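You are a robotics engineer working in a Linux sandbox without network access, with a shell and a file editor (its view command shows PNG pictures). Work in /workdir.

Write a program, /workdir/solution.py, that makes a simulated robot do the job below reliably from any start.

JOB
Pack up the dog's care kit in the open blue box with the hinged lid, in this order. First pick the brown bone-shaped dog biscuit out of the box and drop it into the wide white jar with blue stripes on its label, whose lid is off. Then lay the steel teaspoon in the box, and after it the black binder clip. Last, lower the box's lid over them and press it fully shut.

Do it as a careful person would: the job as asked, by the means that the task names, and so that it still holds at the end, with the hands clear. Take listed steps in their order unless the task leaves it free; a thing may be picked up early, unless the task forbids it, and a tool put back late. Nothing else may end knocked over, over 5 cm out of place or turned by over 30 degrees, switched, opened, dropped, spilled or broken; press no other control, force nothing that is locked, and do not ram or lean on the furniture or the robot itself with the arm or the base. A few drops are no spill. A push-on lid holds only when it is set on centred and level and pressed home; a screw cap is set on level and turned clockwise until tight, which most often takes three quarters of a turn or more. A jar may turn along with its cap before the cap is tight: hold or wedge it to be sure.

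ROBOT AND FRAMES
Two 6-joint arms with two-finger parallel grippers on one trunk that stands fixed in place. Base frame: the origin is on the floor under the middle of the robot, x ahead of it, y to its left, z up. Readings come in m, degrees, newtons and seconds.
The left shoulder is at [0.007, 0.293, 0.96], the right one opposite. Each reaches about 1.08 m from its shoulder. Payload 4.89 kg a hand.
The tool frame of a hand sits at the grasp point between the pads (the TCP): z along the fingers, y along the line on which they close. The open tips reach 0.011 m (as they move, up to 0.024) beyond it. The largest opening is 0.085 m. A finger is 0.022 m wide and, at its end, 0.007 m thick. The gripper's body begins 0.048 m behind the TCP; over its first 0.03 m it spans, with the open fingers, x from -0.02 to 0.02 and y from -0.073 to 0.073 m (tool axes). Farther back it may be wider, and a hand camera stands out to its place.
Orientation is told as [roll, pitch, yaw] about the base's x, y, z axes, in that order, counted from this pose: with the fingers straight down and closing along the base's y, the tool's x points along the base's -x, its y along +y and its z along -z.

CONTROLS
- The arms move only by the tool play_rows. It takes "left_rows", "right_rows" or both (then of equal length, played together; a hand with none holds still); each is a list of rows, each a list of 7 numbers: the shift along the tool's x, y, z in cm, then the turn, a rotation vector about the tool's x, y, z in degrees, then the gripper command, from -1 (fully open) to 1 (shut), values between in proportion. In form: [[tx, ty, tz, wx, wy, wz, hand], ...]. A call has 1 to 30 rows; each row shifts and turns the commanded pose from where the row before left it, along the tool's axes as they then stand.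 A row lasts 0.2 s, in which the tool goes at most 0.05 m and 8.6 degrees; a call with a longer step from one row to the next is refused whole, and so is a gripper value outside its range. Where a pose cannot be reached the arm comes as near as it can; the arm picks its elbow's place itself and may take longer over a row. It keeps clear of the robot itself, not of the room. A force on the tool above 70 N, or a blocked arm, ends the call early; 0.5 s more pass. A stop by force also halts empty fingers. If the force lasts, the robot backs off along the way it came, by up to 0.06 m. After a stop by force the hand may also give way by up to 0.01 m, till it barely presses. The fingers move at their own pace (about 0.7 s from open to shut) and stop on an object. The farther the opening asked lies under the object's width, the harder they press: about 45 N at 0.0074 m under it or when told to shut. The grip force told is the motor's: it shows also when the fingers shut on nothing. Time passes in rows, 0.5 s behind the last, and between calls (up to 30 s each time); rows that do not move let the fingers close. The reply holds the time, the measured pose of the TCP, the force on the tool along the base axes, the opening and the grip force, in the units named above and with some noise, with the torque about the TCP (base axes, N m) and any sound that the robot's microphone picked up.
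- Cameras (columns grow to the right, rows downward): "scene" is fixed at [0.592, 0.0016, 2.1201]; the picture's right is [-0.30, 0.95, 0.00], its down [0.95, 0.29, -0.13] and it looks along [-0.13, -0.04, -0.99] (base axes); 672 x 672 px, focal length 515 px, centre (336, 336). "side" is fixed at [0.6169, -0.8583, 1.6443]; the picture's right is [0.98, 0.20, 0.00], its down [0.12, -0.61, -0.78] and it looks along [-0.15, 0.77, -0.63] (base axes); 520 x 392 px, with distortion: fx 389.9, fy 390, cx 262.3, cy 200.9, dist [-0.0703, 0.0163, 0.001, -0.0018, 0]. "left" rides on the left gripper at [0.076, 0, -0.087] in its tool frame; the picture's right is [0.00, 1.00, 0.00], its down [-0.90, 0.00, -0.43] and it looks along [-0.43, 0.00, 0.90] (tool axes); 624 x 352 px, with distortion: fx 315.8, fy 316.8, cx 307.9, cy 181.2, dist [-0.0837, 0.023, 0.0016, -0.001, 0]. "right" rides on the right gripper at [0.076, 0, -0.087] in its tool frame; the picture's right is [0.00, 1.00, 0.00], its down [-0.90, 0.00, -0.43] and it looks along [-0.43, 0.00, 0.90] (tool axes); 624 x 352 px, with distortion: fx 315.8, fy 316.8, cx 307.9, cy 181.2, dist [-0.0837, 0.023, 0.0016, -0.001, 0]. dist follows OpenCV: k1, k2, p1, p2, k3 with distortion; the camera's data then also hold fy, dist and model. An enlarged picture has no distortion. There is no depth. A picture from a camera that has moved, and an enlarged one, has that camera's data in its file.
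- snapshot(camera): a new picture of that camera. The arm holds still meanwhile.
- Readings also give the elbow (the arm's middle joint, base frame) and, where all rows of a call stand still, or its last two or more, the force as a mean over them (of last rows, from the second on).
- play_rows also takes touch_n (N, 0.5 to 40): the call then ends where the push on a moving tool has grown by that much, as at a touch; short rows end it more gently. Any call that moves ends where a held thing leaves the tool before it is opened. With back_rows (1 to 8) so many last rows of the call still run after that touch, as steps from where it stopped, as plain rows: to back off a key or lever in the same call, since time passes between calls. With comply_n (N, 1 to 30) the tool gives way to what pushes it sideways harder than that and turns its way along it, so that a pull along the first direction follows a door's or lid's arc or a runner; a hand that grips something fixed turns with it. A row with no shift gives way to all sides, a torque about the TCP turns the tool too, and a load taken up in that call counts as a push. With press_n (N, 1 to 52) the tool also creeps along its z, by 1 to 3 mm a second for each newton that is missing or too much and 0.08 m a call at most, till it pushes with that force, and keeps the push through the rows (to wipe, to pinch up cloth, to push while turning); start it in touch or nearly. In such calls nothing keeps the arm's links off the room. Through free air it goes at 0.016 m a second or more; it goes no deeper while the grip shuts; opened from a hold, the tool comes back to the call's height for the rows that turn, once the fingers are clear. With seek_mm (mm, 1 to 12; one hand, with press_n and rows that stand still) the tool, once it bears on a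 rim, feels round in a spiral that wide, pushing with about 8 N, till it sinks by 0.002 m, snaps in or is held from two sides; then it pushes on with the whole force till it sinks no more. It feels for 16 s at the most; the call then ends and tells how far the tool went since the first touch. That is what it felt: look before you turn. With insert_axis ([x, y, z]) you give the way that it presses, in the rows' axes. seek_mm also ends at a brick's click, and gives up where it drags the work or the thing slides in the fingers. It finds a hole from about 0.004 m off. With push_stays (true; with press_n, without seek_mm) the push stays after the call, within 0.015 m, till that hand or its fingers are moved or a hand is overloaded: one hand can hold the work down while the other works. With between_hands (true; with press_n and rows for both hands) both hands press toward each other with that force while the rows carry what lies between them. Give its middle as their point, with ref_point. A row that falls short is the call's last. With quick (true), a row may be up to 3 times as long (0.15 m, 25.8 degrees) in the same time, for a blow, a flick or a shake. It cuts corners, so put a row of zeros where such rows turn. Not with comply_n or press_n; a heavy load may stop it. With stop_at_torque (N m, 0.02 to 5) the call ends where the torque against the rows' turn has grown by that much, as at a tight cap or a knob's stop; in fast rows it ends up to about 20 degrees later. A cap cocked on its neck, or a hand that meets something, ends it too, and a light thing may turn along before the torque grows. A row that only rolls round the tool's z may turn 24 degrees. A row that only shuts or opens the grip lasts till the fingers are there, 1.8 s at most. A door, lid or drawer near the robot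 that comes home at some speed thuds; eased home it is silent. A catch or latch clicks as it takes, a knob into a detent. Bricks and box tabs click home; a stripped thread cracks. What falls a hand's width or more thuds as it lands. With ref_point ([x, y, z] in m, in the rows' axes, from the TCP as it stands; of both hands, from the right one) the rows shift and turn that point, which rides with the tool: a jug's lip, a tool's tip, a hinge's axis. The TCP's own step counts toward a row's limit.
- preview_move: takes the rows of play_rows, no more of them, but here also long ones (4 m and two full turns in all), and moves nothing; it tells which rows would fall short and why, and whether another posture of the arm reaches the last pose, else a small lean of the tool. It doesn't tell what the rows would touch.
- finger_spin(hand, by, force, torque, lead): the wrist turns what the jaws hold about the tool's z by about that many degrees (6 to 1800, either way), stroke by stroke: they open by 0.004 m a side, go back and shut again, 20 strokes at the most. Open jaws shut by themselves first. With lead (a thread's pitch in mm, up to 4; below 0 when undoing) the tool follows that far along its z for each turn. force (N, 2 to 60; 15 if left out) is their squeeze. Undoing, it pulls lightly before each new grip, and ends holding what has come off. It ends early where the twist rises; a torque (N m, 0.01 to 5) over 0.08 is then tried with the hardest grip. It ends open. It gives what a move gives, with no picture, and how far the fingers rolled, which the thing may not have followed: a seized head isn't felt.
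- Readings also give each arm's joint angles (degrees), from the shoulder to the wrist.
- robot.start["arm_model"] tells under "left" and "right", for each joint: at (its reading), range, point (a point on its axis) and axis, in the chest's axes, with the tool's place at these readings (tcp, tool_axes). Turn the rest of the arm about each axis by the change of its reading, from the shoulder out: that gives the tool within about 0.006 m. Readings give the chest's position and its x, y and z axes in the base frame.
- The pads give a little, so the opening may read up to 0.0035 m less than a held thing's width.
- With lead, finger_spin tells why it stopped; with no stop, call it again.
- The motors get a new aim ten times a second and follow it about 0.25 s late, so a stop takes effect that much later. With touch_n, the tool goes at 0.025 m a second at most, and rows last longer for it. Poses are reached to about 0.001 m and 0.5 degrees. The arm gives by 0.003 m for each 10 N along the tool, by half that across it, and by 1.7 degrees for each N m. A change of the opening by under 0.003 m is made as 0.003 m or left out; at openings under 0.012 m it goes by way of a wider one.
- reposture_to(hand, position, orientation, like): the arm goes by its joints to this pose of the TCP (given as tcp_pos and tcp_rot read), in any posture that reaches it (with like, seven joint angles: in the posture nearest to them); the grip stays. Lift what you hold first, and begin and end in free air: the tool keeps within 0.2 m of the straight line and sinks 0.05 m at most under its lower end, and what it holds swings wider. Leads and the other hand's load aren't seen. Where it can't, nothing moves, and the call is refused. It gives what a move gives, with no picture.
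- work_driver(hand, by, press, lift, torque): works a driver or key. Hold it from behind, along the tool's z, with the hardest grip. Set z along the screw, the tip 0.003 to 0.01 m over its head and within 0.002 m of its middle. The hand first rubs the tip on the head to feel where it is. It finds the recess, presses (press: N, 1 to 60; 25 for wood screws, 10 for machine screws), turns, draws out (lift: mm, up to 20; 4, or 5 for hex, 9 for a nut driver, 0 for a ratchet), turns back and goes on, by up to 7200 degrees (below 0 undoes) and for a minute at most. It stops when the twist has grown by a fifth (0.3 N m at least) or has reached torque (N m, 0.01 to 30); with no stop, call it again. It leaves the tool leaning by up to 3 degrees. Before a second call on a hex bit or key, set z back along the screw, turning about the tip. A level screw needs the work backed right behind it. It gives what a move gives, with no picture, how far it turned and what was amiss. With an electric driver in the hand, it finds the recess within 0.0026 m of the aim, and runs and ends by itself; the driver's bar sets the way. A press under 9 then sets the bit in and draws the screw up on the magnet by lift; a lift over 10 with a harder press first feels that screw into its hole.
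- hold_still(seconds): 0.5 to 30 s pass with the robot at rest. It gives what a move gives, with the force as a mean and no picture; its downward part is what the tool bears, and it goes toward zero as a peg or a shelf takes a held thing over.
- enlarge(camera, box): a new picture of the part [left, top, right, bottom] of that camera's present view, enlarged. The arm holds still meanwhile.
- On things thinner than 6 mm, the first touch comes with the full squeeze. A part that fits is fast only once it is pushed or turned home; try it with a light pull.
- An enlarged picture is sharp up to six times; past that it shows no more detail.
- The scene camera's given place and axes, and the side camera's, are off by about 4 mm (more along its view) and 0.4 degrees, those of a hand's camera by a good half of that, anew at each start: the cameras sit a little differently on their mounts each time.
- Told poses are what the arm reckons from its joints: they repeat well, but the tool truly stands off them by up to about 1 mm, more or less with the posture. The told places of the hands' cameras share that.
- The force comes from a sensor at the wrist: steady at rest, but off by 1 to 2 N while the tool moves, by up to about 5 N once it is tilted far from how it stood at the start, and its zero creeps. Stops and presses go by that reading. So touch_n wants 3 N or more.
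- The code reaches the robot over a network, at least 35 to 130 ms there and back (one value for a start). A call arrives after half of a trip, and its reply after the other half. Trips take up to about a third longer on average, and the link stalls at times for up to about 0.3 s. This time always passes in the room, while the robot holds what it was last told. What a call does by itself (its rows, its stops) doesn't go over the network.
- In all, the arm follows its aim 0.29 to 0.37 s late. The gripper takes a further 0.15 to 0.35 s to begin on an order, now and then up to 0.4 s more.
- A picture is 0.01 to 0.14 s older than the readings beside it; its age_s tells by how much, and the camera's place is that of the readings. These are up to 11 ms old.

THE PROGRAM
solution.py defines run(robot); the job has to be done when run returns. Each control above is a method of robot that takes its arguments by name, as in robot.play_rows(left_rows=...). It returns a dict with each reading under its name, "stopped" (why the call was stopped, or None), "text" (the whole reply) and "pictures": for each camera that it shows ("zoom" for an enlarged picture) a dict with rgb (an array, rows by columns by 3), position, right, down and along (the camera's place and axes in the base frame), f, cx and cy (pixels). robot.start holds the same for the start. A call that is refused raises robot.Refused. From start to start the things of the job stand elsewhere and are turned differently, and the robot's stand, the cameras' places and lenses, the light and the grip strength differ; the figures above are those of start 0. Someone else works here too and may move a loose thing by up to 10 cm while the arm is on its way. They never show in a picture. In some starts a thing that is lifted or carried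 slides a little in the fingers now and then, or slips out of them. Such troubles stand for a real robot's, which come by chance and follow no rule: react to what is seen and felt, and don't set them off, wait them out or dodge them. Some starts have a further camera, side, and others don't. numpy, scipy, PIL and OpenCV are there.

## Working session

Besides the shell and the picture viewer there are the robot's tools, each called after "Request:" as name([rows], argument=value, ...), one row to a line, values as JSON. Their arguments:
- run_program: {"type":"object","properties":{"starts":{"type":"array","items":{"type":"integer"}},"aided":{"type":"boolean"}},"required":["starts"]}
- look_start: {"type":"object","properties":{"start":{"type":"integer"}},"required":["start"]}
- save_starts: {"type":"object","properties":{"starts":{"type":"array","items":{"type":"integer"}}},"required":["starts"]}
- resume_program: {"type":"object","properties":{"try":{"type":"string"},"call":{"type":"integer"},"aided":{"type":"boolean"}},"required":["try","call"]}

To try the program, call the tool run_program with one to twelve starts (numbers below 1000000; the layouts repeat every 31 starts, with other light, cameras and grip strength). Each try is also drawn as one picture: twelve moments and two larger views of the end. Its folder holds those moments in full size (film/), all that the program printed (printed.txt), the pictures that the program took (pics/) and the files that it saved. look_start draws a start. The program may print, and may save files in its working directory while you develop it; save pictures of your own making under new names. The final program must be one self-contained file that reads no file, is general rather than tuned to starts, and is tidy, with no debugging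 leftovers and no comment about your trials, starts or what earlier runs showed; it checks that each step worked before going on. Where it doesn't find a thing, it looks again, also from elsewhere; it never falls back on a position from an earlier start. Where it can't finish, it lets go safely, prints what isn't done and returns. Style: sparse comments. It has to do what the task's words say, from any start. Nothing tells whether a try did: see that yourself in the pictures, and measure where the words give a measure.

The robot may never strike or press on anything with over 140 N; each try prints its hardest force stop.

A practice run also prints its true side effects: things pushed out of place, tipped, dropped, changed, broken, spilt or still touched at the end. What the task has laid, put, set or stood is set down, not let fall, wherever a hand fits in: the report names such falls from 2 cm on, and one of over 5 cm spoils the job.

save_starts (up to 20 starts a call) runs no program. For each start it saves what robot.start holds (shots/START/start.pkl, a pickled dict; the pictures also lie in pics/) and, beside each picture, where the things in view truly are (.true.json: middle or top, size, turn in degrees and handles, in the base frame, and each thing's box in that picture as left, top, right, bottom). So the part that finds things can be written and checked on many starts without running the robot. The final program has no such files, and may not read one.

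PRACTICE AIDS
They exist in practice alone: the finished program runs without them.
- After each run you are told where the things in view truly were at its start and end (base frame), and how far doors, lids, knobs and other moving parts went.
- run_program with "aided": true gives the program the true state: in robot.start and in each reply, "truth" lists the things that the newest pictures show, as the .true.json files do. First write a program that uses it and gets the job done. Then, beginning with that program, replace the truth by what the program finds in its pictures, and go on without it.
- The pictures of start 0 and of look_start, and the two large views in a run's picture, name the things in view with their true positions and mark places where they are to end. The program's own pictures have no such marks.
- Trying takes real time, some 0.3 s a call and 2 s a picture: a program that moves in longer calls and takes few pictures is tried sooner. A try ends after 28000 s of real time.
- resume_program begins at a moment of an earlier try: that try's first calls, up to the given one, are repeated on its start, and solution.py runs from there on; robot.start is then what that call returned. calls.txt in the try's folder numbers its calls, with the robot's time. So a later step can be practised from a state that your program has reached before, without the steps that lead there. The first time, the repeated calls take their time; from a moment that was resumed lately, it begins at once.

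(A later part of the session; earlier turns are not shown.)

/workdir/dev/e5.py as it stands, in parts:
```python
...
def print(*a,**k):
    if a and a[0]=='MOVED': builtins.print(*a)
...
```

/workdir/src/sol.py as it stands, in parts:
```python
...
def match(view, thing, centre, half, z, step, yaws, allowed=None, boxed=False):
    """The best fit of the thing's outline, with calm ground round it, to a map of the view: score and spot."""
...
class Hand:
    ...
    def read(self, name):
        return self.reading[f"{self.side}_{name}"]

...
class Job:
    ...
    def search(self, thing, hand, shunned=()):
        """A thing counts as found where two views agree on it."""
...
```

Request:
run_program(starts=[81,82,83,86,87,90,91,92,93,94,95,96], aided=true)

```text
start 81: the program ran to its end; ended at 272 s after 151 calls; force stops 0; side effects: none; picture: runs/036_start81/film.png
truly, at the start (base frame, m): dog biscuit middle [0.57, -0.04, 0.925], turned 0.0 degrees; chew jar middle [0.677, -0.229, 0.966], turned -110.0 degrees; teaspoon middle [0.514, 0.118, 0.922], turned 18.0 degrees; lunch box top [0.57, -0.04, 0.919], turned -90.0 degrees; bag clip middle [0.633, 0.346, 0.923], turned -104.0 degrees; lunch box lid middle [0.682, -0.04, 1.025], turned to 105.0 degrees (shut 0.0, open 105.0); lunch box middle [0.57, -0.04, 0.936], turned -90.0 degrees
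truly, at the end (base frame, m): dog biscuit middle [0.674, -0.233, 0.925], turned 2.0 degrees; chew jar middle [0.677, -0.229, 0.966], turned -110.0 degrees; teaspoon middle [0.555, -0.034, 0.926], turned 88.0 degrees; lunch box top [0.57, -0.04, 0.919], turned -90.0 degrees; bag clip middle [0.599, -0.061, 0.927], turned -91.0 degrees; lunch box lid middle [0.568, -0.04, 0.982], turned to -0.0 degrees (shut 0.0, open 105.0); lid middle [0.7, 0.56, 1.014], turned 60.0 degrees; treat pouch middle [0.585, 0.63, 1.005], turned -40.0 degrees; supplement bottle middle [0.725, 0.44, 0.965], turned -10.0 degrees
truly, parts that move: lunch box lid turns from 0 (shut) to 105 (open) degrees: 105 at the start, -0 to 105 on the way, -0 at the end; pill drawer slides from 0 (shut) to 410 (open) mm: 0 at the start, 0 to 0 on the way, 0 at the end; turntable tray turns from 0 (shut) to 360 (open) degrees: 0 at the start, 0 to 0 on the way, 0 at the end
Trouble: the fingers did not come down round the biscuit.
Done: the biscuit is in the jar, the spoon and the clip are in the box, and its lid is shut.

start 82: the program ran to its end; ended at 239 s after 126 calls; force stops 0; side effects: none; picture: runs/036_start82/film.png
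truly, at the start (base frame, m): dog biscuit middle [0.62, -0.04, 0.925], turned 0.0 degrees; chew jar middle [0.53, -0.248, 0.966], turned -91.0 degrees; teaspoon middle [0.566, 0.157, 0.922], turned -105.0 degrees; lunch box top [0.62, -0.04, 0.919], turned -90.0 degrees; bag clip middle [0.681, 0.158, 0.923], turned -153.0 degrees; lunch box lid middle [0.732, -0.04, 1.025], turned to 105.0 degrees (shut 0.0, open 105.0); lunch box middle [0.62, -0.04, 0.936], turned -90.0 degrees
truly, at the end (base frame, m): dog biscuit middle [0.528, -0.249, 0.925], turned -1.0 degrees; chew jar middle [0.53, -0.248, 0.966], turned -91.0 degrees; teaspoon middle [0.602, -0.036, 0.926], turned -91.0 degrees; lunch box top [0.62, -0.04, 0.919], turned -90.0 degrees; bag clip middle [0.648, -0.019, 0.927], turned -90.0 degrees; lunch box lid middle [0.618, -0.04, 0.982], turned to -0.0 degrees (shut 0.0, open 105.0)
truly, parts that move: lunch box lid turns from 0 (shut) to 105 (open) degrees: 105 at the start, -0 to 105 on the way, -0 at the end; pill drawer slides from 0 (shut) to 410 (open) mm: 0 at the start, 0 to 0 on the way, 0 at the end; turntable tray turns from 0 (shut) to 360 (open) degrees: 0 at the start, 0 to 0 on the way, 0 at the end
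Done: the biscuit is in the jar, the spoon and the clip are in the box, and its lid is shut.

start 83: the program ran to its end; ended at 242 s after 127 calls; force stops 0; side effects: none; picture: runs/036_start83/film.png
truly, at the start (base frame, m): dog biscuit middle [0.62, -0.04, 0.925], turned 0.0 degrees; chew jar middle [0.616, -0.32, 0.966], turned -135.0 degrees; teaspoon middle [0.633, 0.248, 0.922], turned 8.0 degrees; lunch box top [0.62, -0.04, 0.919], turned -90.0 degrees; bag clip middle [0.624, 0.326, 0.923], turned -44.0 degrees; lunch box lid middle [0.732, -0.04, 1.025], turned to 105.0 degrees (shut 0.0, open 105.0)
truly, at the end (base frame, m): dog biscuit middle [0.613, -0.319, 0.925], turned -2.0 degrees; chew jar middle [0.616, -0.32, 0.966], turned -135.0 degrees; teaspoon middle [0.603, -0.037, 0.926], turned 90.0 degrees; lunch box top [0.62, -0.04, 0.919], turned -90.0 degrees; bag clip middle [0.647, -0.06, 0.927], turned -90.0 degrees; lunch box lid middle [0.618, -0.04, 0.982], turned to -0.0 degrees (shut 0.0, open 105.0)
truly, parts that move: lunch box lid turns from 0 (shut) to 105 (open) degrees: 105 at the start, -0 to 105 on the way, -0 at the end; pill drawer slides from 0 (shut) to 410 (open) mm: 0 at the start, 0 to 0 on the way, 0 at the end; turntable tray turns from 0 (shut) to 360 (open) degrees: 0 at the start, 0 to 0 on the way, 0 at the end
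Done: the biscuit is in the jar, the spoon and the clip are in the box, and its lid is shut.

start 86: the program ran to its end; ended at 237 s after 126 calls; force stops 0; side effects: none; picture: runs/036_start86/film.png
truly, at the start (base frame, m): dog biscuit middle [0.57, 0.01, 0.925], turned 0.0 degrees; chew jar middle [0.634, -0.344, 0.966], turned -68.0 degrees; teaspoon middle [0.638, 0.266, 0.922], turned 132.0 degrees; lunch box top [0.57, 0.01, 0.919], turned -90.0 degrees; bag clip middle [0.518, 0.365, 0.923], turned 98.0 degrees; lunch box lid middle [0.682, 0.01, 1.025], turned to 105.0 degrees (shut 0.0, open 105.0); supplement bottle middle [0.74, 0.35, 0.957], turned -20.0 degrees; lunch box middle [0.57, 0.01, 0.936], turned -90.0 degrees; supplement bottle middle [0.725, 0.49, 0.965], turned -10.0 degrees
truly, at the end (base frame, m): dog biscuit middle [0.627, -0.347, 0.925], turned 4.0 degrees; chew jar middle [0.634, -0.344, 0.966], turned -68.0 degrees; teaspoon middle [0.558, 0.011, 0.926], turned 90.0 degrees; lunch box top [0.572, 0.009, 0.919], turned -90.0 degrees; bag clip middle [0.595, 0.012, 0.927], turned 0.0 degrees; lunch box lid middle [0.569, 0.009, 0.982], turned to -0.0 degrees (shut 0.0, open 105.0)
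truly, parts that move: lunch box lid turns from 0 (shut) to 105 (open) degrees: 105 at the start, -0 to 105 on the way, -0 at the end; pill drawer slides from 0 (shut) to 410 (open) mm: 0 at the start, 0 to 0 on the way, 0 at the end; turntable tray turns from 0 (shut) to 360 (open) degrees: 0 at the start, 0 to 0 on the way, 0 at the end
Done: the biscuit is in the jar, the spoon and the clip are in the box, and its lid is shut.

start 87: the program ran to its end; ended at 249 s after 132 calls; force stops 0; side effects: none; picture: runs/036_start87/film.png
truly, at the start (base frame, m): dog biscuit middle [0.57, -0.09, 0.925], turned 0.0 degrees; chew jar middle [0.666, -0.274, 0.966], turned -86.0 degrees; teaspoon middle [0.553, 0.137, 0.922], turned -3.0 degrees; lunch box top [0.57, -0.09, 0.919], turned -90.0 degrees; bag clip middle [0.446, 0.337, 0.923], turned 116.0 degrees; lunch box lid middle [0.682, -0.09, 1.025], turned to 105.0 degrees (shut 0.0, open 105.0); lunch box middle [0.57, -0.09, 0.936], turned -90.0 degrees
truly, at the end (base frame, m): dog biscuit middle [0.664, -0.276, 0.925], turned 0.0 degrees; chew jar middle [0.666, -0.274, 0.966], turned -86.0 degrees; teaspoon middle [0.553, -0.088, 0.926], turned -88.0 degrees; lunch box top [0.571, -0.09, 0.919], turned -90.0 degrees; bag clip middle [0.588, -0.07, 0.927], turned 180.0 degrees; lunch box lid middle [0.568, -0.09, 0.982], turned to -0.0 degrees (shut 0.0, open 105.0); treat pouch middle [0.585, 0.58, 1.005], turned -40.0 degrees; lid middle [0.7, 0.51, 1.014], turned 60.0 degrees; supplement bottle middle [0.725, 0.39, 0.965], turned -10.0 degrees; pill vial middle [0.7, 0.51, 0.966], turned 60.0 degrees
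truly, parts that move: lunch box lid turns from 0 (shut) to 105 (open) degrees: 105 at the start, -0 to 105 on the way, -0 at the end; pill drawer slides from 0 (shut) to 410 (open) mm: 0 at the start, 0 to 0 on the way, 0 at the end; battery drawer slides from 0 (shut) to 410 (open) mm: 0 at the start, 0 to 0 on the way, 0 at the end
Done: the biscuit is in the jar, the spoon and the clip are in the box, and its lid is shut.

start 90: the program ran to its end; ended at 257 s after 145 calls; force stops 0; side effects: none; picture: runs/036_start90/film.png
truly, at the start (base frame, m): dog biscuit middle [0.57, -0.09, 0.925], turned 0.0 degrees; chew jar middle [0.544, -0.485, 0.966], turned -78.0 degrees; teaspoon middle [0.517, 0.203, 0.922], turned -139.0 degrees; lunch box top [0.57, -0.09, 0.919], turned -90.0 degrees; bag clip middle [0.747, 0.088, 0.923], turned 165.0 degrees; lunch box lid middle [0.682, -0.09, 1.025], turned to 105.0 degrees (shut 0.0, open 105.0); lunch box middle [0.57, -0.09, 0.936], turned -90.0 degrees
truly, at the end (base frame, m): dog biscuit middle [0.544, -0.487, 0.925], turned 0.0 degrees; chew jar middle [0.544, -0.485, 0.966], turned -78.0 degrees; teaspoon middle [0.556, -0.094, 0.926], turned -90.0 degrees; lunch box top [0.57, -0.09, 0.919], turned -90.0 degrees; bag clip middle [0.589, -0.057, 0.927], turned 179.0 degrees; lunch box lid middle [0.568, -0.09, 0.982], turned to -0.0 degrees (shut 0.0, open 105.0); treat pouch middle [0.585, 0.58, 1.005], turned -40.0 degrees; lid middle [0.7, 0.51, 1.014], turned 60.0 degrees; supplement bottle middle [0.725, 0.39, 0.965], turned -10.0 degrees; pill vial middle [0.7, 0.51, 0.966], turned 60.0 degrees
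truly, parts that move: lunch box lid turns from 0 (shut) to 105 (open) degrees: 105 at the start, -0 to 105 on the way, -0 at the end; pill drawer slides from 0 (shut) to 410 (open) mm: 0 at the start, 0 to 0 on the way, 0 at the end
Trouble: the spoon slipped out of the fingers.
Done: the biscuit is in the jar, the spoon and the clip are in the box, and its lid is shut.

start 91: the program ran to its end; ended at 244 s after 126 calls; force stops 0; side effects: none; picture: runs/036_start91/film.png
truly, at the start (base frame, m): dog biscuit middle [0.57, -0.09, 0.925], turned 0.0 degrees; chew jar middle [0.531, -0.47, 0.966], turned -54.0 degrees; teaspoon middle [0.654, 0.23, 0.922], turned -104.0 degrees; lunch box top [0.57, -0.09, 0.919], turned -90.0 degrees; bag clip middle [0.591, 0.406, 0.923], turned 31.0 degrees; lunch box lid middle [0.682, -0.09, 1.025], turned to 105.0 degrees (shut 0.0, open 105.0); lunch box middle [0.57, -0.09, 0.936], turned -90.0 degrees; supplement bottle middle [0.74, 0.25, 0.957], turned -20.0 degrees
truly, at the end (base frame, m): dog biscuit middle [0.532, -0.473, 0.925], turned -2.0 degrees; chew jar middle [0.531, -0.47, 0.966], turned -54.0 degrees; teaspoon middle [0.557, -0.096, 0.926], turned -93.0 degrees; lunch box top [0.571, -0.09, 0.919], turned -90.0 degrees; bag clip middle [0.594, -0.091, 0.927], turned 0.0 degrees; lunch box lid middle [0.568, -0.09, 0.982], turned to -0.0 degrees (shut 0.0, open 105.0); treat pouch middle [0.585, 0.58, 1.005], turned -40.0 degrees; lid middle [0.7, 0.51, 1.014], turned 60.0 degrees; supplement bottle middle [0.725, 0.39, 0.965], turned -10.0 degrees; pill vial middle [0.7, 0.51, 0.966], turned 60.0 degrees
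truly, parts that move: lunch box lid turns from 0 (shut) to 105 (open) degrees: 105 at the start, -0 to 105 on the way, -0 at the end; pill drawer slides from 0 (shut) to 410 (open) mm: 0 at the start, 0 to 0 on the way, 0 at the end; turntable tray turns from 0 (shut) to 360 (open) degrees: 0 at the start, 0 to 0 on the way, 0 at the end
Done: the biscuit is in the jar, the spoon and the clip are in the box, and its lid is shut.

start 92: the program ran to its end; ended at 281 s after 146 calls; force stops 0; side effects: none; picture: runs/036_start92/film.png
truly, at the start (base frame, m): dog biscuit middle [0.62, 0.01, 0.925], turned 0.0 degrees; chew jar middle [0.642, -0.345, 0.966], turned -122.0 degrees; teaspoon middle [0.649, 0.189, 0.922], turned -47.0 degrees; lunch box top [0.62, 0.01, 0.919], turned -90.0 degrees; bag clip middle [0.564, 0.561, 0.923], turned -144.0 degrees; lunch box lid middle [0.732, 0.01, 1.025], turned to 105.0 degrees (shut 0.0, open 105.0); lunch box middle [0.62, 0.01, 0.936], turned -90.0 degrees
truly, at the end (base frame, m): dog biscuit middle [0.645, -0.346, 0.925], turned 30.0 degrees; chew jar middle [0.642, -0.345, 0.966], turned -122.0 degrees; teaspoon middle [0.607, 0.005, 0.926], turned -86.0 degrees; lunch box top [0.621, 0.01, 0.919], turned -90.0 degrees; bag clip middle [0.648, 0.044, 0.927], turned -90.0 degrees; lunch box lid middle [0.618, 0.01, 0.982], turned to -0.0 degrees (shut 0.0, open 105.0)
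truly, parts that move: lunch box lid turns from 0 (shut) to 105 (open) degrees: 105 at the start, -0 to 105 on the way, -0 at the end; pill drawer slides from 0 (shut) to 410 (open) mm: 0 at the start, 0 to 0 on the way, 0 at the end; battery drawer slides from 0 (shut) to 410 (open) mm: 0 at the start, 0 to 0 on the way, 0 at the end
Trouble: the spoon slipped out of the fingers.
Done: the biscuit is in the jar, the spoon and the clip are in the box, and its lid is shut.

start 93: the program ran to its end; ended at 278 s after 153 calls; force stops 0; side effects: none; picture: runs/036_start93/film.png
truly, at the start (base frame, m): dog biscuit middle [0.62, -0.04, 0.925], turned 0.0 degrees; chew jar middle [0.579, -0.431, 0.966], turned -141.0 degrees; teaspoon middle [0.525, 0.165, 0.922], turned -32.0 degrees; lunch box top [0.62, -0.04, 0.919], turned -90.0 degrees; bag clip middle [0.604, 0.44, 0.923], turned 136.0 degrees; lunch box lid middle [0.732, -0.04, 1.025], turned to 105.0 degrees (shut 0.0, open 105.0); supplement bottle middle [0.79, 0.3, 0.957], turned -20.0 degrees; supplement bottle middle [0.775, 0.44, 0.965], turned -10.0 degrees
truly, at the end (base frame, m): dog biscuit middle [0.578, -0.435, 0.925], turned -2.0 degrees; chew jar middle [0.579, -0.431, 0.966], turned -141.0 degrees; teaspoon middle [0.605, -0.041, 0.926], turned -88.0 degrees; lunch box top [0.621, -0.04, 0.919], turned -90.0 degrees; bag clip middle [0.642, -0.04, 0.927], turned -180.0 degrees; lunch box lid middle [0.619, -0.04, 0.982], turned to -0.0 degrees (shut 0.0, open 105.0)
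truly, parts that move: lunch box lid turns from 0 (shut) to 105 (open) degrees: 105 at the start, -0 to 105 on the way, -0 at the end; pill drawer slides from 0 (shut) to 410 (open) mm: 0 at the start, 0 to 0 on the way, 0 at the end; turntable tray turns from 0 (shut) to 360 (open) degrees: 0 at the start, 0 to 0 on the way, 0 at the end; battery drawer slides from 0 (shut) to 410 (open) mm: 0 at the start, 0 to 0 on the way, 0 at the end
Trouble: the clip slipped out of the fingers.
Done: the biscuit is in the jar, the spoon and the clip are in the box, and its lid is shut.

start 94: the program ran to its end; ended at 231 s after 126 calls; force stops 0; side effects: none; picture: runs/036_start94/film.png
truly, at the start (base frame, m): dog biscuit middle [0.57, -0.09, 0.925], turned 0.0 degrees; chew jar middle [0.481, -0.339, 0.966], turned -118.0 degrees; teaspoon middle [0.652, 0.11, 0.922], turned -81.0 degrees; lunch box top [0.57, -0.09, 0.919], turned -90.0 degrees; bag clip middle [0.586, 0.261, 0.923], turned 81.0 degrees; lunch box lid middle [0.682, -0.09, 1.025], turned to 105.0 degrees (shut 0.0, open 105.0); lunch box middle [0.57, -0.09, 0.936], turned -90.0 degrees
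truly, at the end (base frame, m): dog biscuit middle [0.481, -0.345, 0.925], turned -2.0 degrees; chew jar middle [0.481, -0.339, 0.966], turned -118.0 degrees; teaspoon middle [0.557, -0.088, 0.926], turned -88.0 degrees; lunch box top [0.571, -0.09, 0.919], turned -90.0 degrees; bag clip middle [0.593, -0.093, 0.927], turned 180.0 degrees; lunch box lid middle [0.568, -0.09, 0.982], turned to -0.0 degrees (shut 0.0, open 105.0); treat pouch middle [0.585, 0.58, 1.005], turned -40.0 degrees; lid middle [0.7, 0.51, 1.014], turned 60.0 degrees; supplement bottle middle [0.725, 0.39, 0.965], turned -10.0 degrees; pill vial middle [0.7, 0.51, 0.966], turned 60.0 degrees
truly, parts that move: lunch box lid turns from 0 (shut) to 105 (open) degrees: 105 at the start, -0 to 105 on the way, -0 at the end; pill drawer slides from 0 (shut) to 410 (open) mm: 0 at the start, 0 to 0 on the way, 0 at the end; turntable tray turns from 0 (shut) to 360 (open) degrees: 0 at the start, 0 to 0 on the way, 0 at the end
Done: the biscuit is in the jar, the spoon and the clip are in the box, and its lid is shut.

start 95: the program ran to its end; ended at 250 s after 135 calls; force stops 0; side effects: none; picture: runs/036_start95/film.png
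truly, at the start (base frame, m): dog biscuit middle [0.62, -0.04, 0.925], turned 0.0 degrees; chew jar middle [0.627, -0.244, 0.966], turned -101.0 degrees; teaspoon middle [0.682, 0.179, 0.922], turned 168.0 degrees; lunch box top [0.62, -0.04, 0.919], turned -90.0 degrees; bag clip middle [0.509, 0.371, 0.923], turned 128.0 degrees; lunch box lid middle [0.732, -0.04, 1.025], turned to 105.0 degrees (shut 0.0, open 105.0)
truly, at the end (base frame, m): dog biscuit middle [0.625, -0.244, 0.925], turned 0.0 degrees; chew jar middle [0.627, -0.244, 0.966], turned -101.0 degrees; teaspoon middle [0.598, -0.031, 0.926], turned 92.0 degrees; lunch box top [0.621, -0.04, 0.919], turned -90.0 degrees; bag clip middle [0.638, -0.037, 0.927], turned 180.0 degrees; lunch box lid middle [0.618, -0.04, 0.982], turned to -0.0 degrees (shut 0.0, open 105.0)
truly, parts that move: lunch box lid turns from 0 (shut) to 105 (open) degrees: 105 at the start, -0 to 105 on the way, -0 at the end; pill drawer slides from 0 (shut) to 410 (open) mm: 0 at the start, 0 to 0 on the way, 0 at the end; turntable tray turns from 0 (shut) to 360 (open) degrees: 0 at the start, 0 to 0 on the way, 0 at the end; battery drawer slides from 0 (shut) to 410 (open) mm: 0 at the start, 0 to 0 on the way, 0 at the end
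Done: the biscuit is in the jar, the spoon and the clip are in the box, and its lid is shut.

start 96: the program ran to its end; ended at 279 s after 154 calls; force stops 0; side effects: none; picture: runs/036_start96/film.png
truly, at the start (base frame, m): dog biscuit middle [0.62, 0.01, 0.925], turned 0.0 degrees; chew jar middle [0.654, -0.277, 0.966], turned -115.0 degrees; teaspoon middle [0.59, 0.192, 0.922], turned 41.0 degrees; lunch box top [0.62, 0.01, 0.919], turned -90.0 degrees; bag clip middle [0.654, 0.308, 0.923], turned -20.0 degrees; lunch box lid middle [0.732, 0.01, 1.025], turned to 105.0 degrees (shut 0.0, open 105.0); supplement bottle middle [0.79, 0.35, 0.957], turned -20.0 degrees
truly, at the end (base frame, m): dog biscuit middle [0.652, -0.28, 0.925], turned -7.0 degrees; chew jar middle [0.654, -0.277, 0.966], turned -115.0 degrees; teaspoon middle [0.604, 0.008, 0.926], turned 90.0 degrees; lunch box top [0.621, 0.01, 0.919], turned -90.0 degrees; bag clip middle [0.648, -0.011, 0.927], turned -91.0 degrees; lunch box lid middle [0.619, 0.01, 0.982], turned to -0.0 degrees (shut 0.0, open 105.0)
truly, parts that move: lunch box lid turns from 0 (shut) to 105 (open) degrees: 105 at the start, -0 to 105 on the way, -0 at the end; pill drawer slides from 0 (shut) to 410 (open) mm: 0 at the start, 0 to 0 on the way, 0 at the end; turntable tray turns from 0 (shut) to 360 (open) degrees: 0 at the start, 0 to 0 on the way, 0 at the end
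Trouble: the clip slipped out of the fingers.
Done: the biscuit is in the jar, the spoon and the clip are in the box, and its lid is shut.
```

```bash
cd /workdir && python3 - <<'P'
import glob,re,collections
S=collections.defaultdict(list)
for f in sorted(glob.glob('runs/031*/log.txt')+glob.glob('runs/036*/log.txt')):
    L=open(f).read().split('\n')
    pr=[l for l in L if re.match(r'\d+ press ',l)]
    tl=[float(l.split('>')[1].split()[0]) for l in L if ' touch_lid ' in l and '>' in l]
    heard=[re.search(r'heard: (.*)',l).group(1)[:6]+'@'+l.split()[1][:4] for l in L if 'heard' in l]
    print(f[5:16],'press',[l.split()[2] for l in pr][-1:],heard,'gape %.1f'%(1000*(tl[-2]-tl[-1])),end=' | ' )
    print()
    for l in L:
        m=re.match(r'\d+ spot_in v\d+ (\w+) \[.*?\] (\.\d+) > \(([\d.]+)',l)
        if m and m.group(2) in('.1200','.0200','.0120'): S[m.group(1),m.group(2)].append(float(m.group(3)))
        m=re.match(r'\d+ fit_box > .*,(\.\d+)\)',l)
        if m and int(l.split()[0])>9: S['box',''].append(float(m.group(1)))
for k,v in sorted(S.items()): print(k,len(v),[round(x,2) for x in sorted(v)[:7]])
P
```

```text
031_start45 press [] ['click@move'] gape 0.2 | 
031_start67 press ['17'] ['click@pres'] gape -0.1 | 
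031_start68 press ['25'] ['click@pres'] gape 0.0 | 
031_start72 press ['17'] ['click@pres'] gape 0.1 | 
031_start73 press ['17'] ['click@pres'] gape 0.1 | 
031_start76 press ['17'] ['click@pres'] gape 0.0 | 
031_start84 press ['10'] ['click@pres'] gape -0.3 | 
031_start85 press ['17'] ['click@pres'] gape 0.4 | 
031_start88 press ['17'] ['click@pres'] gape 0.1 | 
031_start89 press ['10'] ['click@pres'] gape -0.2 | 
036_start81 press ['17'] ['click@pres'] gape 0.1 | 
036_start82 press ['10'] ['click@pres'] gape 0.2 | 
036_start83 press ['10'] ['click@pres'] gape -0.2 | 
036_start86 press ['25'] ['click@pres'] gape 0.2 | 
036_start87 press ['17'] ['click@pres'] gape 0.2 | 
036_start90 press ['17'] ['click@pres'] gape 0.0 | 
036_start91 press ['10'] ['click@pres'] gape -0.2 | 
036_start92 press ['17'] ['click@pres'] gape -0.3 | 
036_start93 press ['25'] ['click@pres'] gape 0.0 | 
036_start94 press ['10'] ['click@pres'] gape 0.3 | 
036_start95 press ['17'] ['click@pres'] gape -0.1 | 
036_start96 press ['17'] ['click@pres'] gape 0.1 | 
('biscuit', '.0120') 23 [0.0, 0.6, 0.6, 0.61, 0.64, 0.64, 0.65]
('biscuit', '.0200') 26 [0.01, 0.65, 0.65, 0.69, 0.69, 0.7, 0.72]
('biscuit', '.1200') 26 [0.74, 0.76, 0.76, 0.76, 0.78, 0.79, 0.79]
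('box', '') 231 [0.89, 0.89, 0.89, 0.9, 0.9, 0.91, 0.91]
('clip', '.0120') 27 [0.48, 0.49, 0.51, 0.61, 0.61, 0.64, 0.65]
('clip', '.0200') 28 [0.0, 0.64, 0.64, 0.69, 0.72, 0.77, 0.77]
('clip', '.1200') 63 [0.68, 0.68, 0.71, 0.72, 0.72, 0.72, 0.73]
('jar', '.1200') 46 [0.61, 0.62, 0.67, 0.72, 0.73, 0.73, 0.73]
('spoon', '.0120') 26 [0.45, 0.56, 0.57, 0.6, 0.62, 0.62, 0.63]
('spoon', '.0200') 29 [0.42, 0.47, 0.49, 0.61, 0.62, 0.63, 0.63]
('spoon', '.1200') 76 [0.54, 0.55, 0.56, 0.59, 0.59, 0.59, 0.59]
```

```bash
cd /workdir && cat build.sh && ./build.sh && wc -l solution.py && grep -n "_LOG\|_DROP\|truth\|pickle\|open(" solution.py; python -c "import ast;ast.parse(open('solution.py').read())"
```

```text
#!/bin/bash
# ./build.sh [extra dev files appended after the program]
cd /workdir; cat src/[a-g]_*.py > src/sol.py; cat src/sol.py "$@" > solution.py; python3 -m py_compile solution.py
1292 solution.py
```

```bash
cd /workdir && sed -n 1,430p solution.py
```

```text
"""Packs the dog's care kit: biscuit into the jar, spoon and clip into the box, lid shut.

Lengths are in metres and angles in degrees. A spot is (x, y, yaw) on a level surface. A hand pose is
(x, y, z, lean about x, lean about y, yaw), with the fingers straight down at zero lean.
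"""
from collections import Counter
from copy import copy
from dataclasses import dataclass, replace
from itertools import dropwhile, product
from typing import Callable

import cv2
import numpy as np
from scipy import ndimage
from scipy.optimize import minimize
from scipy.spatial import cKDTree
from scipy.spatial.transform import Rotation

DOWN = np.diag([-1.0, 1.0, -1.0])
SIDES = {"left": 1, "right": -1}
FULL_OPENING = 0.085
MAX_YAW = 130
HOVER = 0.045
FORK = 0.052
ATTEMPTS = 8


class Trouble(Exception):
    """A step went wrong and may be tried again."""


class Slip(Trouble):
    def __init__(self, thing, spot):
        super().__init__(f"the {thing.name} slipped out of the fingers")
        self.thing, self.spot = thing, spot


def wrap(angle, period=360):
    return (angle + period / 2) % period - period / 2


def heading(yaw):
    return np.array([np.cos(np.radians(yaw)), np.sin(np.radians(yaw))])


def shifted(spot, by, yaw):
    return spot + [*by * heading(yaw), 0]


def spin(*vector):
    return Rotation.from_rotvec(vector, degrees=True).as_matrix()


def axes_of(pose):
    return spin(pose[3], pose[4], 0) @ spin(0, 0, pose[5]) @ DOWN


def pose_of(position, axes):
    along = axes[:, 2]
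    pivot = np.cross([0, 0, -1], along)
    lean = pivot / np.sinc(np.arccos(np.clip(-along[2], -1, 1)) / np.pi) * 180 / np.pi
    level = spin(*lean).T @ axes @ DOWN
    return np.array([*position, lean[0], lean[1], np.degrees(np.arctan2(level[1, 0], level[0, 0]))])


def raised(pose, by):
    return pose + [0, 0, by, 0, 0, 0]


def tip_reach(opening):
    """How far the finger tips stand beyond the TCP; they swing on an arc."""
    return np.sqrt(0.0575 ** 2 - (opening / 2 - 0.0057) ** 2) - 0.033


def finger_blocks(opening):
    """The fingers as blocks in the tool frame: x from, x to, half width in y, z from, z to."""
    tip, pad = tip_reach(opening), opening / 2
    return [(-0.011, 0.011, pad + 0.007, tip - 0.012, tip),
            (-0.011, 0.011, pad + 0.013, tip - 0.031, tip - 0.012),
            (-0.014, 0.014, pad + 0.019, tip - 0.042, tip - 0.031),
            (-0.020, 0.020, pad + 0.031, tip - 0.062, tip - 0.042),
            (-0.020, 0.020, 0.063 + 0.12 * opening, -0.078, tip - 0.062)]


WRIST_BLOCKS = [(-0.066, 0.094, 0.025, -0.13, -0.078), (-0.04, 0.04, 0.04, -0.14, -0.07),
                (-0.048, 0.048, 0.048, -0.3, -0.14)]


def block_gap(points, blocks):
    """The least signed distance between any of the points and any of the blocks."""
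    x0, x1, half, z0, z1 = np.float32(blocks).T[..., None]
    x, y, z = np.float32(points).T
    beyond = np.array([np.maximum(x0 - x, x - x1), np.abs(y) - half, np.maximum(z0 - z, z - z1)])
    gaps = np.sqrt(np.sum(np.maximum(beyond, 0) ** 2, 0)) + np.minimum(beyond.max(0), 0)
    return gaps.min(initial=1.0)


def spare_reach(side, pose):
    """How much farther the upper arm and forearm could stretch with the tool in this pose."""
    along = axes_of(pose)[:, 2]
    wrist = pose[:3] - 0.242 * along - [0.06, 0.42 * SIDES[side], 0.96]
    bearing = np.arctan2(wrist[1], wrist[0]) + SIDES[side] * np.arcsin(0.127 / max(np.hypot(*wrist[:2]), 0.127))
    normal = np.array([np.sin(bearing), -np.cos(bearing), 0])
    link = np.cross(normal, along)
    return 0.812 - np.linalg.norm(wrist - 0.127 * SIDES[side] * normal - 0.1 * link / np.linalg.norm(link))


def along_way(poses, step, turn=8):
    """Poses on the straight legs between the given ones, no farther apart than step and turn."""
    result = []
    for a, b in zip(poses, poses[1:]):
        count = max(np.linalg.norm(b[:3] - a[:3]) / step, np.linalg.norm(b[3:] - a[3:]) / turn)
        result += list(np.linspace(a, b, int(np.ceil(count)) + 1)[1:])
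    return result


def cheapest(options, penalty, limit=np.inf):
    """Of (cost, option) pairs, the option with the least cost plus penalty; None if none is within the limit."""
    least, best = np.inf, None
    for cost, option in sorted(options, key=lambda pair: pair[0]):
        if cost >= least:
            break
        extra = 0
        for part in penalty(option):
            extra += part
            if cost + extra >= least or extra > limit:
                break
        else:
            least, best = cost + extra, option
    return best


class View:
    """A picture with its camera, balanced so that the counter is grey."""

    def __init__(self, picture, white=None):
        rgb = np.asarray(picture["rgb"], np.float32) + 4
        if white is None:
            white = np.median((rgb / rgb.mean(2, keepdims=True)).reshape(-1, 3), 0)
        self.white, self.rgb = white, rgb / white
        self.origin = np.array(picture["position"])
        self.axes = np.array([picture["right"], picture["down"], picture["along"]])
        self.focal = np.array([picture["f"], picture.get("fy", picture["f"])])
        self.centre = np.array([picture["cx"], picture["cy"]]) - 0.5
        self.lens = picture.get("dist", np.zeros(5))
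        self.clear = np.ones(rgb.shape[:2], np.float32)

    def project(self, points):
        local = (points - self.origin) @ self.axes.T
        depth = np.maximum(local[..., 2], 0.01)
        x, y = local[..., 0] / depth, local[..., 1] / depth
        k1, k2, p1, p2, k3 = self.lens
        r = np.minimum(x * x + y * y, 2.5)
        gain = 1 + r * (k1 + r * (k2 + r * k3))
        x, y = np.clip(x, -9, 9), np.clip(y, -9, 9)
        bent = np.stack([x * gain + 2 * p1 * x * y + p2 * (r + 2 * x * x),
                         y * gain + 2 * p2 * x * y + p1 * (r + 2 * y * y)], -1)
        return (bent * self.focal + self.centre).astype(np.float32)

    def ray(self, pixel):
        direction = np.array([*(pixel - self.centre) / self.focal, 1]) @ self.axes
        return direction / np.linalg.norm(direction)

    def sample(self, image, points):
        return cv2.remap(image, self.project(points), None, cv2.INTER_LINEAR)

    def silhouette(self, solids):
        mask = np.zeros(self.clear.shape, np.uint8)
        for points in solids:
            cv2.fillConvexPoly(mask, np.int32(cv2.convexHull(self.project(points)) * 16), 255, cv2.LINE_AA, 4)
        return mask / np.float32(255)

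    def without(self, solids, margin=3):
        part = copy(self)
        part.clear = self.clear * (cv2.dilate(self.silhouette(solids), np.ones((2 * margin + 1,) * 2)) == 0)
        return part

    def within(self, solids):
        part = copy(self)
        part.clear = self.clear * self.silhouette(solids)
        return part

    def without_fingers(self, pose, opening):
        corners = [np.array(list(product((x0, x1), (side * opening / 2, side * y), (z0, z1))))
                   for x0, x1, y, z0, z1 in finger_blocks(opening) for side in (1, -1)]
        return self.without([c @ axes_of(pose).T + pose[:3] for c in corners], 5)

    def without_hand(self, pose, opening):
        corners = [np.array(list(product((x0, x1), (-y, y), (z0, z1))))
                   for x0, x1, y, z0, z1 in finger_blocks(opening) + WRIST_BLOCKS]
        return self.without([c @ axes_of(pose).T + pose[:3] for c in corners], 5)

    def plan(self, centre, half, z, step):
        """The picture as a map of the plane at height z: colours, where they are valid, and the points."""
        xs, ys = (c + np.arange(-h, h + step / 2, step) for c, h in zip(centre, np.broadcast_to(half, 2)))
        points = np.stack(np.broadcast_arrays(xs[:, None], ys[None], z), -1)
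        pixel = np.linalg.norm(self.origin - [*centre[:2], z]) / self.focal[0]
        rgb = cv2.GaussianBlur(self.rgb, (0, 0), max(0.5, 0.4 * step / pixel))
        valid = self.sample(self.clear, points) > 0.99
        nearest = ndimage.distance_transform_edt(~valid, return_distances=False, return_indices=True)
        return np.maximum(self.sample(rgb, points)[tuple(nearest)], 1), valid, points

    def blue(self):
        red, green, blue = cv2.split(cv2.GaussianBlur(self.rgb, (0, 0), 0.7))
        return ((blue - red) / (blue + red) > 0.24) & (blue > 1.25 * green)

    def bare(self):
        """Where the picture shows wide, plain, grey ground."""
        colour = cv2.GaussianBlur(np.log(self.rgb + 12), (0, 0), 1.3)
        level = colour.mean(2)
        slope = np.gradient(level)
        sharp = np.hypot(*(s - cv2.GaussianBlur(s, (0, 0), 3) for s in slope))
        plain = (sharp < 0.009) & (np.hypot(*slope) < 0.04) & (np.ptp(colour, axis=2) < 0.25) & (self.clear > 0)
        plain &= level > np.percentile(level[plain], 75) - 0.9 if plain.any() else False
        patches, _ = ndimage.label(ndimage.binary_erosion(plain, iterations=3, border_value=1))
        wide = np.bincount(patches.ravel()) > 0.03 * patches.size
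        return np.float32(ndimage.binary_dilation(wide[patches] & (patches > 0), iterations=3))


def rounded(half_x, half_y, radius, z, count=110):
    """Evenly spaced points on a level rectangle with round corners."""
    loop = np.array([(np.array([half_x, half_y]) - radius) * np.sign(heading(start + 45)) + radius * heading(start + a)
                     for start in range(0, 361, 90) for a in range(0, 91, 10)][:41])
    run = np.r_[0, np.cumsum(np.linalg.norm(np.diff(loop, axis=0), axis=1))]
    stations = np.linspace(0, run[-1], count, endpoint=False)
    return np.c_[np.interp(stations, run, loop[:, 0]), np.interp(stations, run, loop[:, 1]), np.full(count, z)]


def lofted(lower, upper, count):
    return np.linspace(lower, upper, count).reshape(-1, 3)


@dataclass
class Box:
    """The box's frame has its origin on the counter under its middle and x toward the hinge."""
    x: float
    y: float
    z: float
    yaw: float
    angle: float

    FLOOR, RIM, TOP = 0.004, 0.043, 0.0735
    HINGE = np.array([0.071, 0, 0.044])
    LIP = 0.147
    BASE = lofted(rounded(0.062, 0.097, 0.02, 0.004), rounded(0.068, 0.1035, 0.023, RIM), 6)
    LINING = lofted(rounded(0.058, 0.094, 0.018, 0.008), rounded(0.065, 0.1005, 0.02, RIM), 6)
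    LID = lofted(rounded(0.068, 0.1035, 0.023, 0.045), rounded(0.063, 0.097, 0.02, 0.07), 4)
    LID_PLATE = np.mgrid[-0.055:0.06:0.01, -0.09:0.095:0.01, 0.068:0.069].reshape(3, -1).T
    TAB = np.mgrid[-0.076:-0.07:0.01, -0.03:0.035:0.006, 0.038:0.045:0.006].reshape(3, -1).T

    @property
    def middle(self):
        return np.array([self.x, self.y])

    def place(self, points):
        return points @ spin(0, 0, self.yaw).T + [self.x, self.y, self.z]

    def local(self, xy):
        return (np.asarray(xy)[..., :2] - self.middle) @ spin(0, 0, self.yaw)[:2, :2]

    def contains(self, xy):
        return np.all(np.abs(self.local(xy)) < [0.066, 0.102], -1)

    def holds(self, thing, spot):
        """Whether both ends of the thing's body lie in the box."""
        return all(self.contains(shifted(spot, end * thing.extent[0], spot[2])) for end in (1, -1))

    def stands_at(self, other):
        return np.linalg.norm(self.middle - other.middle) < 0.012 and abs(self.yaw - other.yaw) < 6

    def swung(self, points):
        return self.place((points - self.HINGE) @ spin(0, self.angle, 0).T + self.HINGE)

    def solids(self, grown=0.0):
        scale = 1 + grown / np.array([0.068, 0.1035, np.inf])
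        return [self.place(self.BASE * scale), self.swung(self.LID * scale)]

    def surface(self):
        return np.r_[self.place(np.r_[self.BASE, self.LINING, self.TAB]),
                     self.swung(np.r_[self.LID, self.LID_PLATE, self.TAB])]


FIELDS = dict(x=0.01, y=0.01, z=0.01, yaw=4, angle=8)


def fit_box(views, box, free=("x", "y", "yaw")):
    """Moves the named fields of the box till its silhouette covers the blue; gives it and the overlap."""
    scales = np.array([FIELDS[name] for name in free])
    start = np.array([getattr(box, name) for name in free])
    targets = []
    for view in views:
        patches, _ = ndimage.label(view.blue())
        touched = np.unique(patches[view.silhouette(box.solids()) > 0.5])
        targets.append((view, ndimage.binary_fill_holes(np.isin(patches, touched[touched > 0])) * view.clear))

    def build(steps):
        return replace(box, **dict(zip(free, start + steps * scales)))

    def mismatch(steps):
        solids, overlaps = build(steps).solids(), []
        for view, blue in targets:
            shape = view.silhouette(solids) * view.clear
            common = np.vdot(shape, blue)
            overlaps.append(common / (shape.sum() + blue.sum() - common + 1))
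        return -np.mean(overlaps)

    steps = np.zeros(len(free))
    for size in (1.5, 0.4):
        simplex = steps + size * np.r_[np.zeros((1, len(free))), np.eye(len(free))]
        best = minimize(mismatch, steps, method="Nelder-Mead",
                        options=dict(initial_simplex=simplex, xatol=0.02, fatol=1e-4, maxfev=250))
        steps = best.x
    return build(steps), -best.fun


def discover_box(views):
    """Finds the box with nothing known, from where the lines of sight to the largest blue patches meet."""
    normal, target, useful = np.zeros((3, 3)), np.zeros(3), []
    for view in views:
        patches, count = ndimage.label(ndimage.binary_closing(view.blue(), iterations=3))
        sizes = np.bincount(patches.ravel())[1:]
        if count and sizes.max() > 2500:
            ray = view.ray(np.argwhere(patches == sizes.argmax() + 1).mean(0)[::-1])
            across = np.eye(3) - np.outer(ray, ray)
            normal, target, useful = normal + across, target + across @ view.origin, useful + [view]
    if len(useful) < 2:
        return None
    middle = np.linalg.lstsq(normal, target, rcond=None)[0]
    for yaw in (0, 45, -45, 90, -90):
        guesses = (Box(*middle[:2] - 0.04 * heading(yaw), middle[2] - 0.06, yaw, 100),
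                   Box(*middle[:2], middle[2] - 0.04, yaw, 3))
        box = max((fit_box(useful, guess, FIELDS) for guess in guesses), key=lambda pair: pair[1])[0]
        box, overlap = fit_box(useful, box, FIELDS)
        if overlap > 0.88:
            return box
    return None


def brownness(rgb, step):
    return np.clip(((rgb[..., 0] - rgb[..., 2]) / (rgb[..., 0] + rgb[..., 2]) - 0.05) / 0.15, 0, 1)


def against_peak(strength, step, least):
    """Scales a map by its highest value nearby, so that soft shadows fade beside the thing that casts them."""
    peak = ndimage.uniform_filter(ndimage.maximum_filter(strength, int(0.03 / step)), int(0.008 / step))
    return np.clip(strength / np.maximum(peak, least), 0, 1)


def against_ground(level, step):
    """A map less its median round each point, so that wide things and their edges vanish."""
    return level - cv2.medianBlur(np.uint8(level * 40), int(0.0375 / step) * 2 + 1) / np.float32(40)


def darkness(rgb, step):
    return np.minimum(1.25 * against_peak(-against_ground(np.log(rgb[..., 2]), step) - 0.1, step, 1.0), 1)


def detail(level, step):
    band = np.abs(ndimage.gaussian_filter(level, 0.0006 / step) - ndimage.gaussian_filter(level, 0.0018 / step))
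    strength = ndimage.gaussian_filter(np.maximum(band - 0.006, 0), 0.0015 / step)
    return np.tanh(3 * against_peak(strength, step, 0.05))


def glitter(rgb, step):
    return detail(against_ground(np.log(rgb.mean(2) + 16), step), step)


def unlike_counter(rgb, valid, step):
    level = np.log(rgb.mean(2) + 16)
    odd = np.maximum(np.ptp(np.log(rgb + 16), axis=2) - 0.25, np.abs(level - np.median(level[valid])) - 0.6)
    return np.maximum(np.clip(odd / 0.2, 0, 1), detail(level, step))


def unlike_box(rgb, valid, step):
    blueness = (rgb[..., 2] - rgb[..., 0]) / (rgb[..., 2] + rgb[..., 0])
    grey = 1.3 - 1.6 * blueness / max(np.median(blueness[valid]), 0.2)
    dark = -against_ground(np.log(rgb[..., 2]), step) / 0.5 - 0.6
    return np.clip(np.maximum(grey, dark), 0, 1)


def bar(a, b, start, end, half):
    """Signed distance from a rectangle that lies along the a axis."""
    along, across = np.maximum(start - a, a - end), np.abs(b) - half
    return np.hypot(np.maximum(along, 0), np.maximum(across, 0)) + np.minimum(np.maximum(along, across), 0)


def biscuit_shape(a, b):
    return [(np.minimum(bar(np.abs(a), b, 0.013, 0.029, 0.0135), bar(a, b, -0.028, 0.028, 0.008)), 1)]


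def spoon_shape(a, b):
    return [(bar(a, b, -0.071, 0.03, 0.0055), 0.85), (0.018 * (np.hypot((a - 0.048) / 0.024, b / 0.016) - 1), 0.85)]


def clip_shape(a, b):
    return [(bar(a, b, -0.012, 0.012, 0.0165), 1), (bar(a, b, 0.012, 0.041, 0.008), 0.55)]


@dataclass(frozen=True)
class Thing:
    """A small thing; its yaw points to the spoon's bowl or the clip's wire handles."""
    name: str
    evidence: Callable
    shape: Callable
    least_score: float
    extent: tuple        # from and to along its length, half width, height
    grips: tuple         # offset along its length, width between the pads, turn (0 across it, 90 end to end)
    topples: tuple = ()  # ways to push it over when it stands on an edge, from its yaw
    seat: float = 0      # offset at which the shut tips get a purchase on it
    brittle: bool = False

    def footprint(self, spot):
        a, b = np.mgrid[-0.07:0.071:0.004, -0.016:0.017:0.004].reshape(2, -1)
        inside = np.min([d for d, _ in self.shape(a, b)], 0) <= 0
        return spot[:2] + np.outer(a[inside], heading(spot[2])) + np.outer(b[inside], heading(spot[2] + 90))

    def solids(self, spot, floor):
        flat = self.footprint(spot)
        return [np.array([[*xy, floor + z] for xy in part for z in (0, self.extent[3])])
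                for part in np.array_split(flat, 3)]


BISCUIT = Thing("biscuit", brownness, biscuit_shape, 0.5, extent=(-0.029, 0.029, 0.014, 0.012),
                grips=((0, 0.028, 0), (0, 0.058, 90)), topples=(90, -90), brittle=True)
SPOON = Thing("spoon", glitter, spoon_shape, 0.46, extent=(-0.07, 0.07, 0.015, 0.014),
              grips=((-0.008, 0.007, 0), (0.006, 0.006, 0), (-0.022, 0.008, 0), (-0.036, 0.008, 0)), seat=0.047)
CLIP = Thing("clip", darkness, clip_shape, 0.48, extent=(-0.012, 0.041, 0.016, 0.017),
             grips=((0, 0.032, 0), (0.0145, 0.053, 90)), topples=(0, 180))
```

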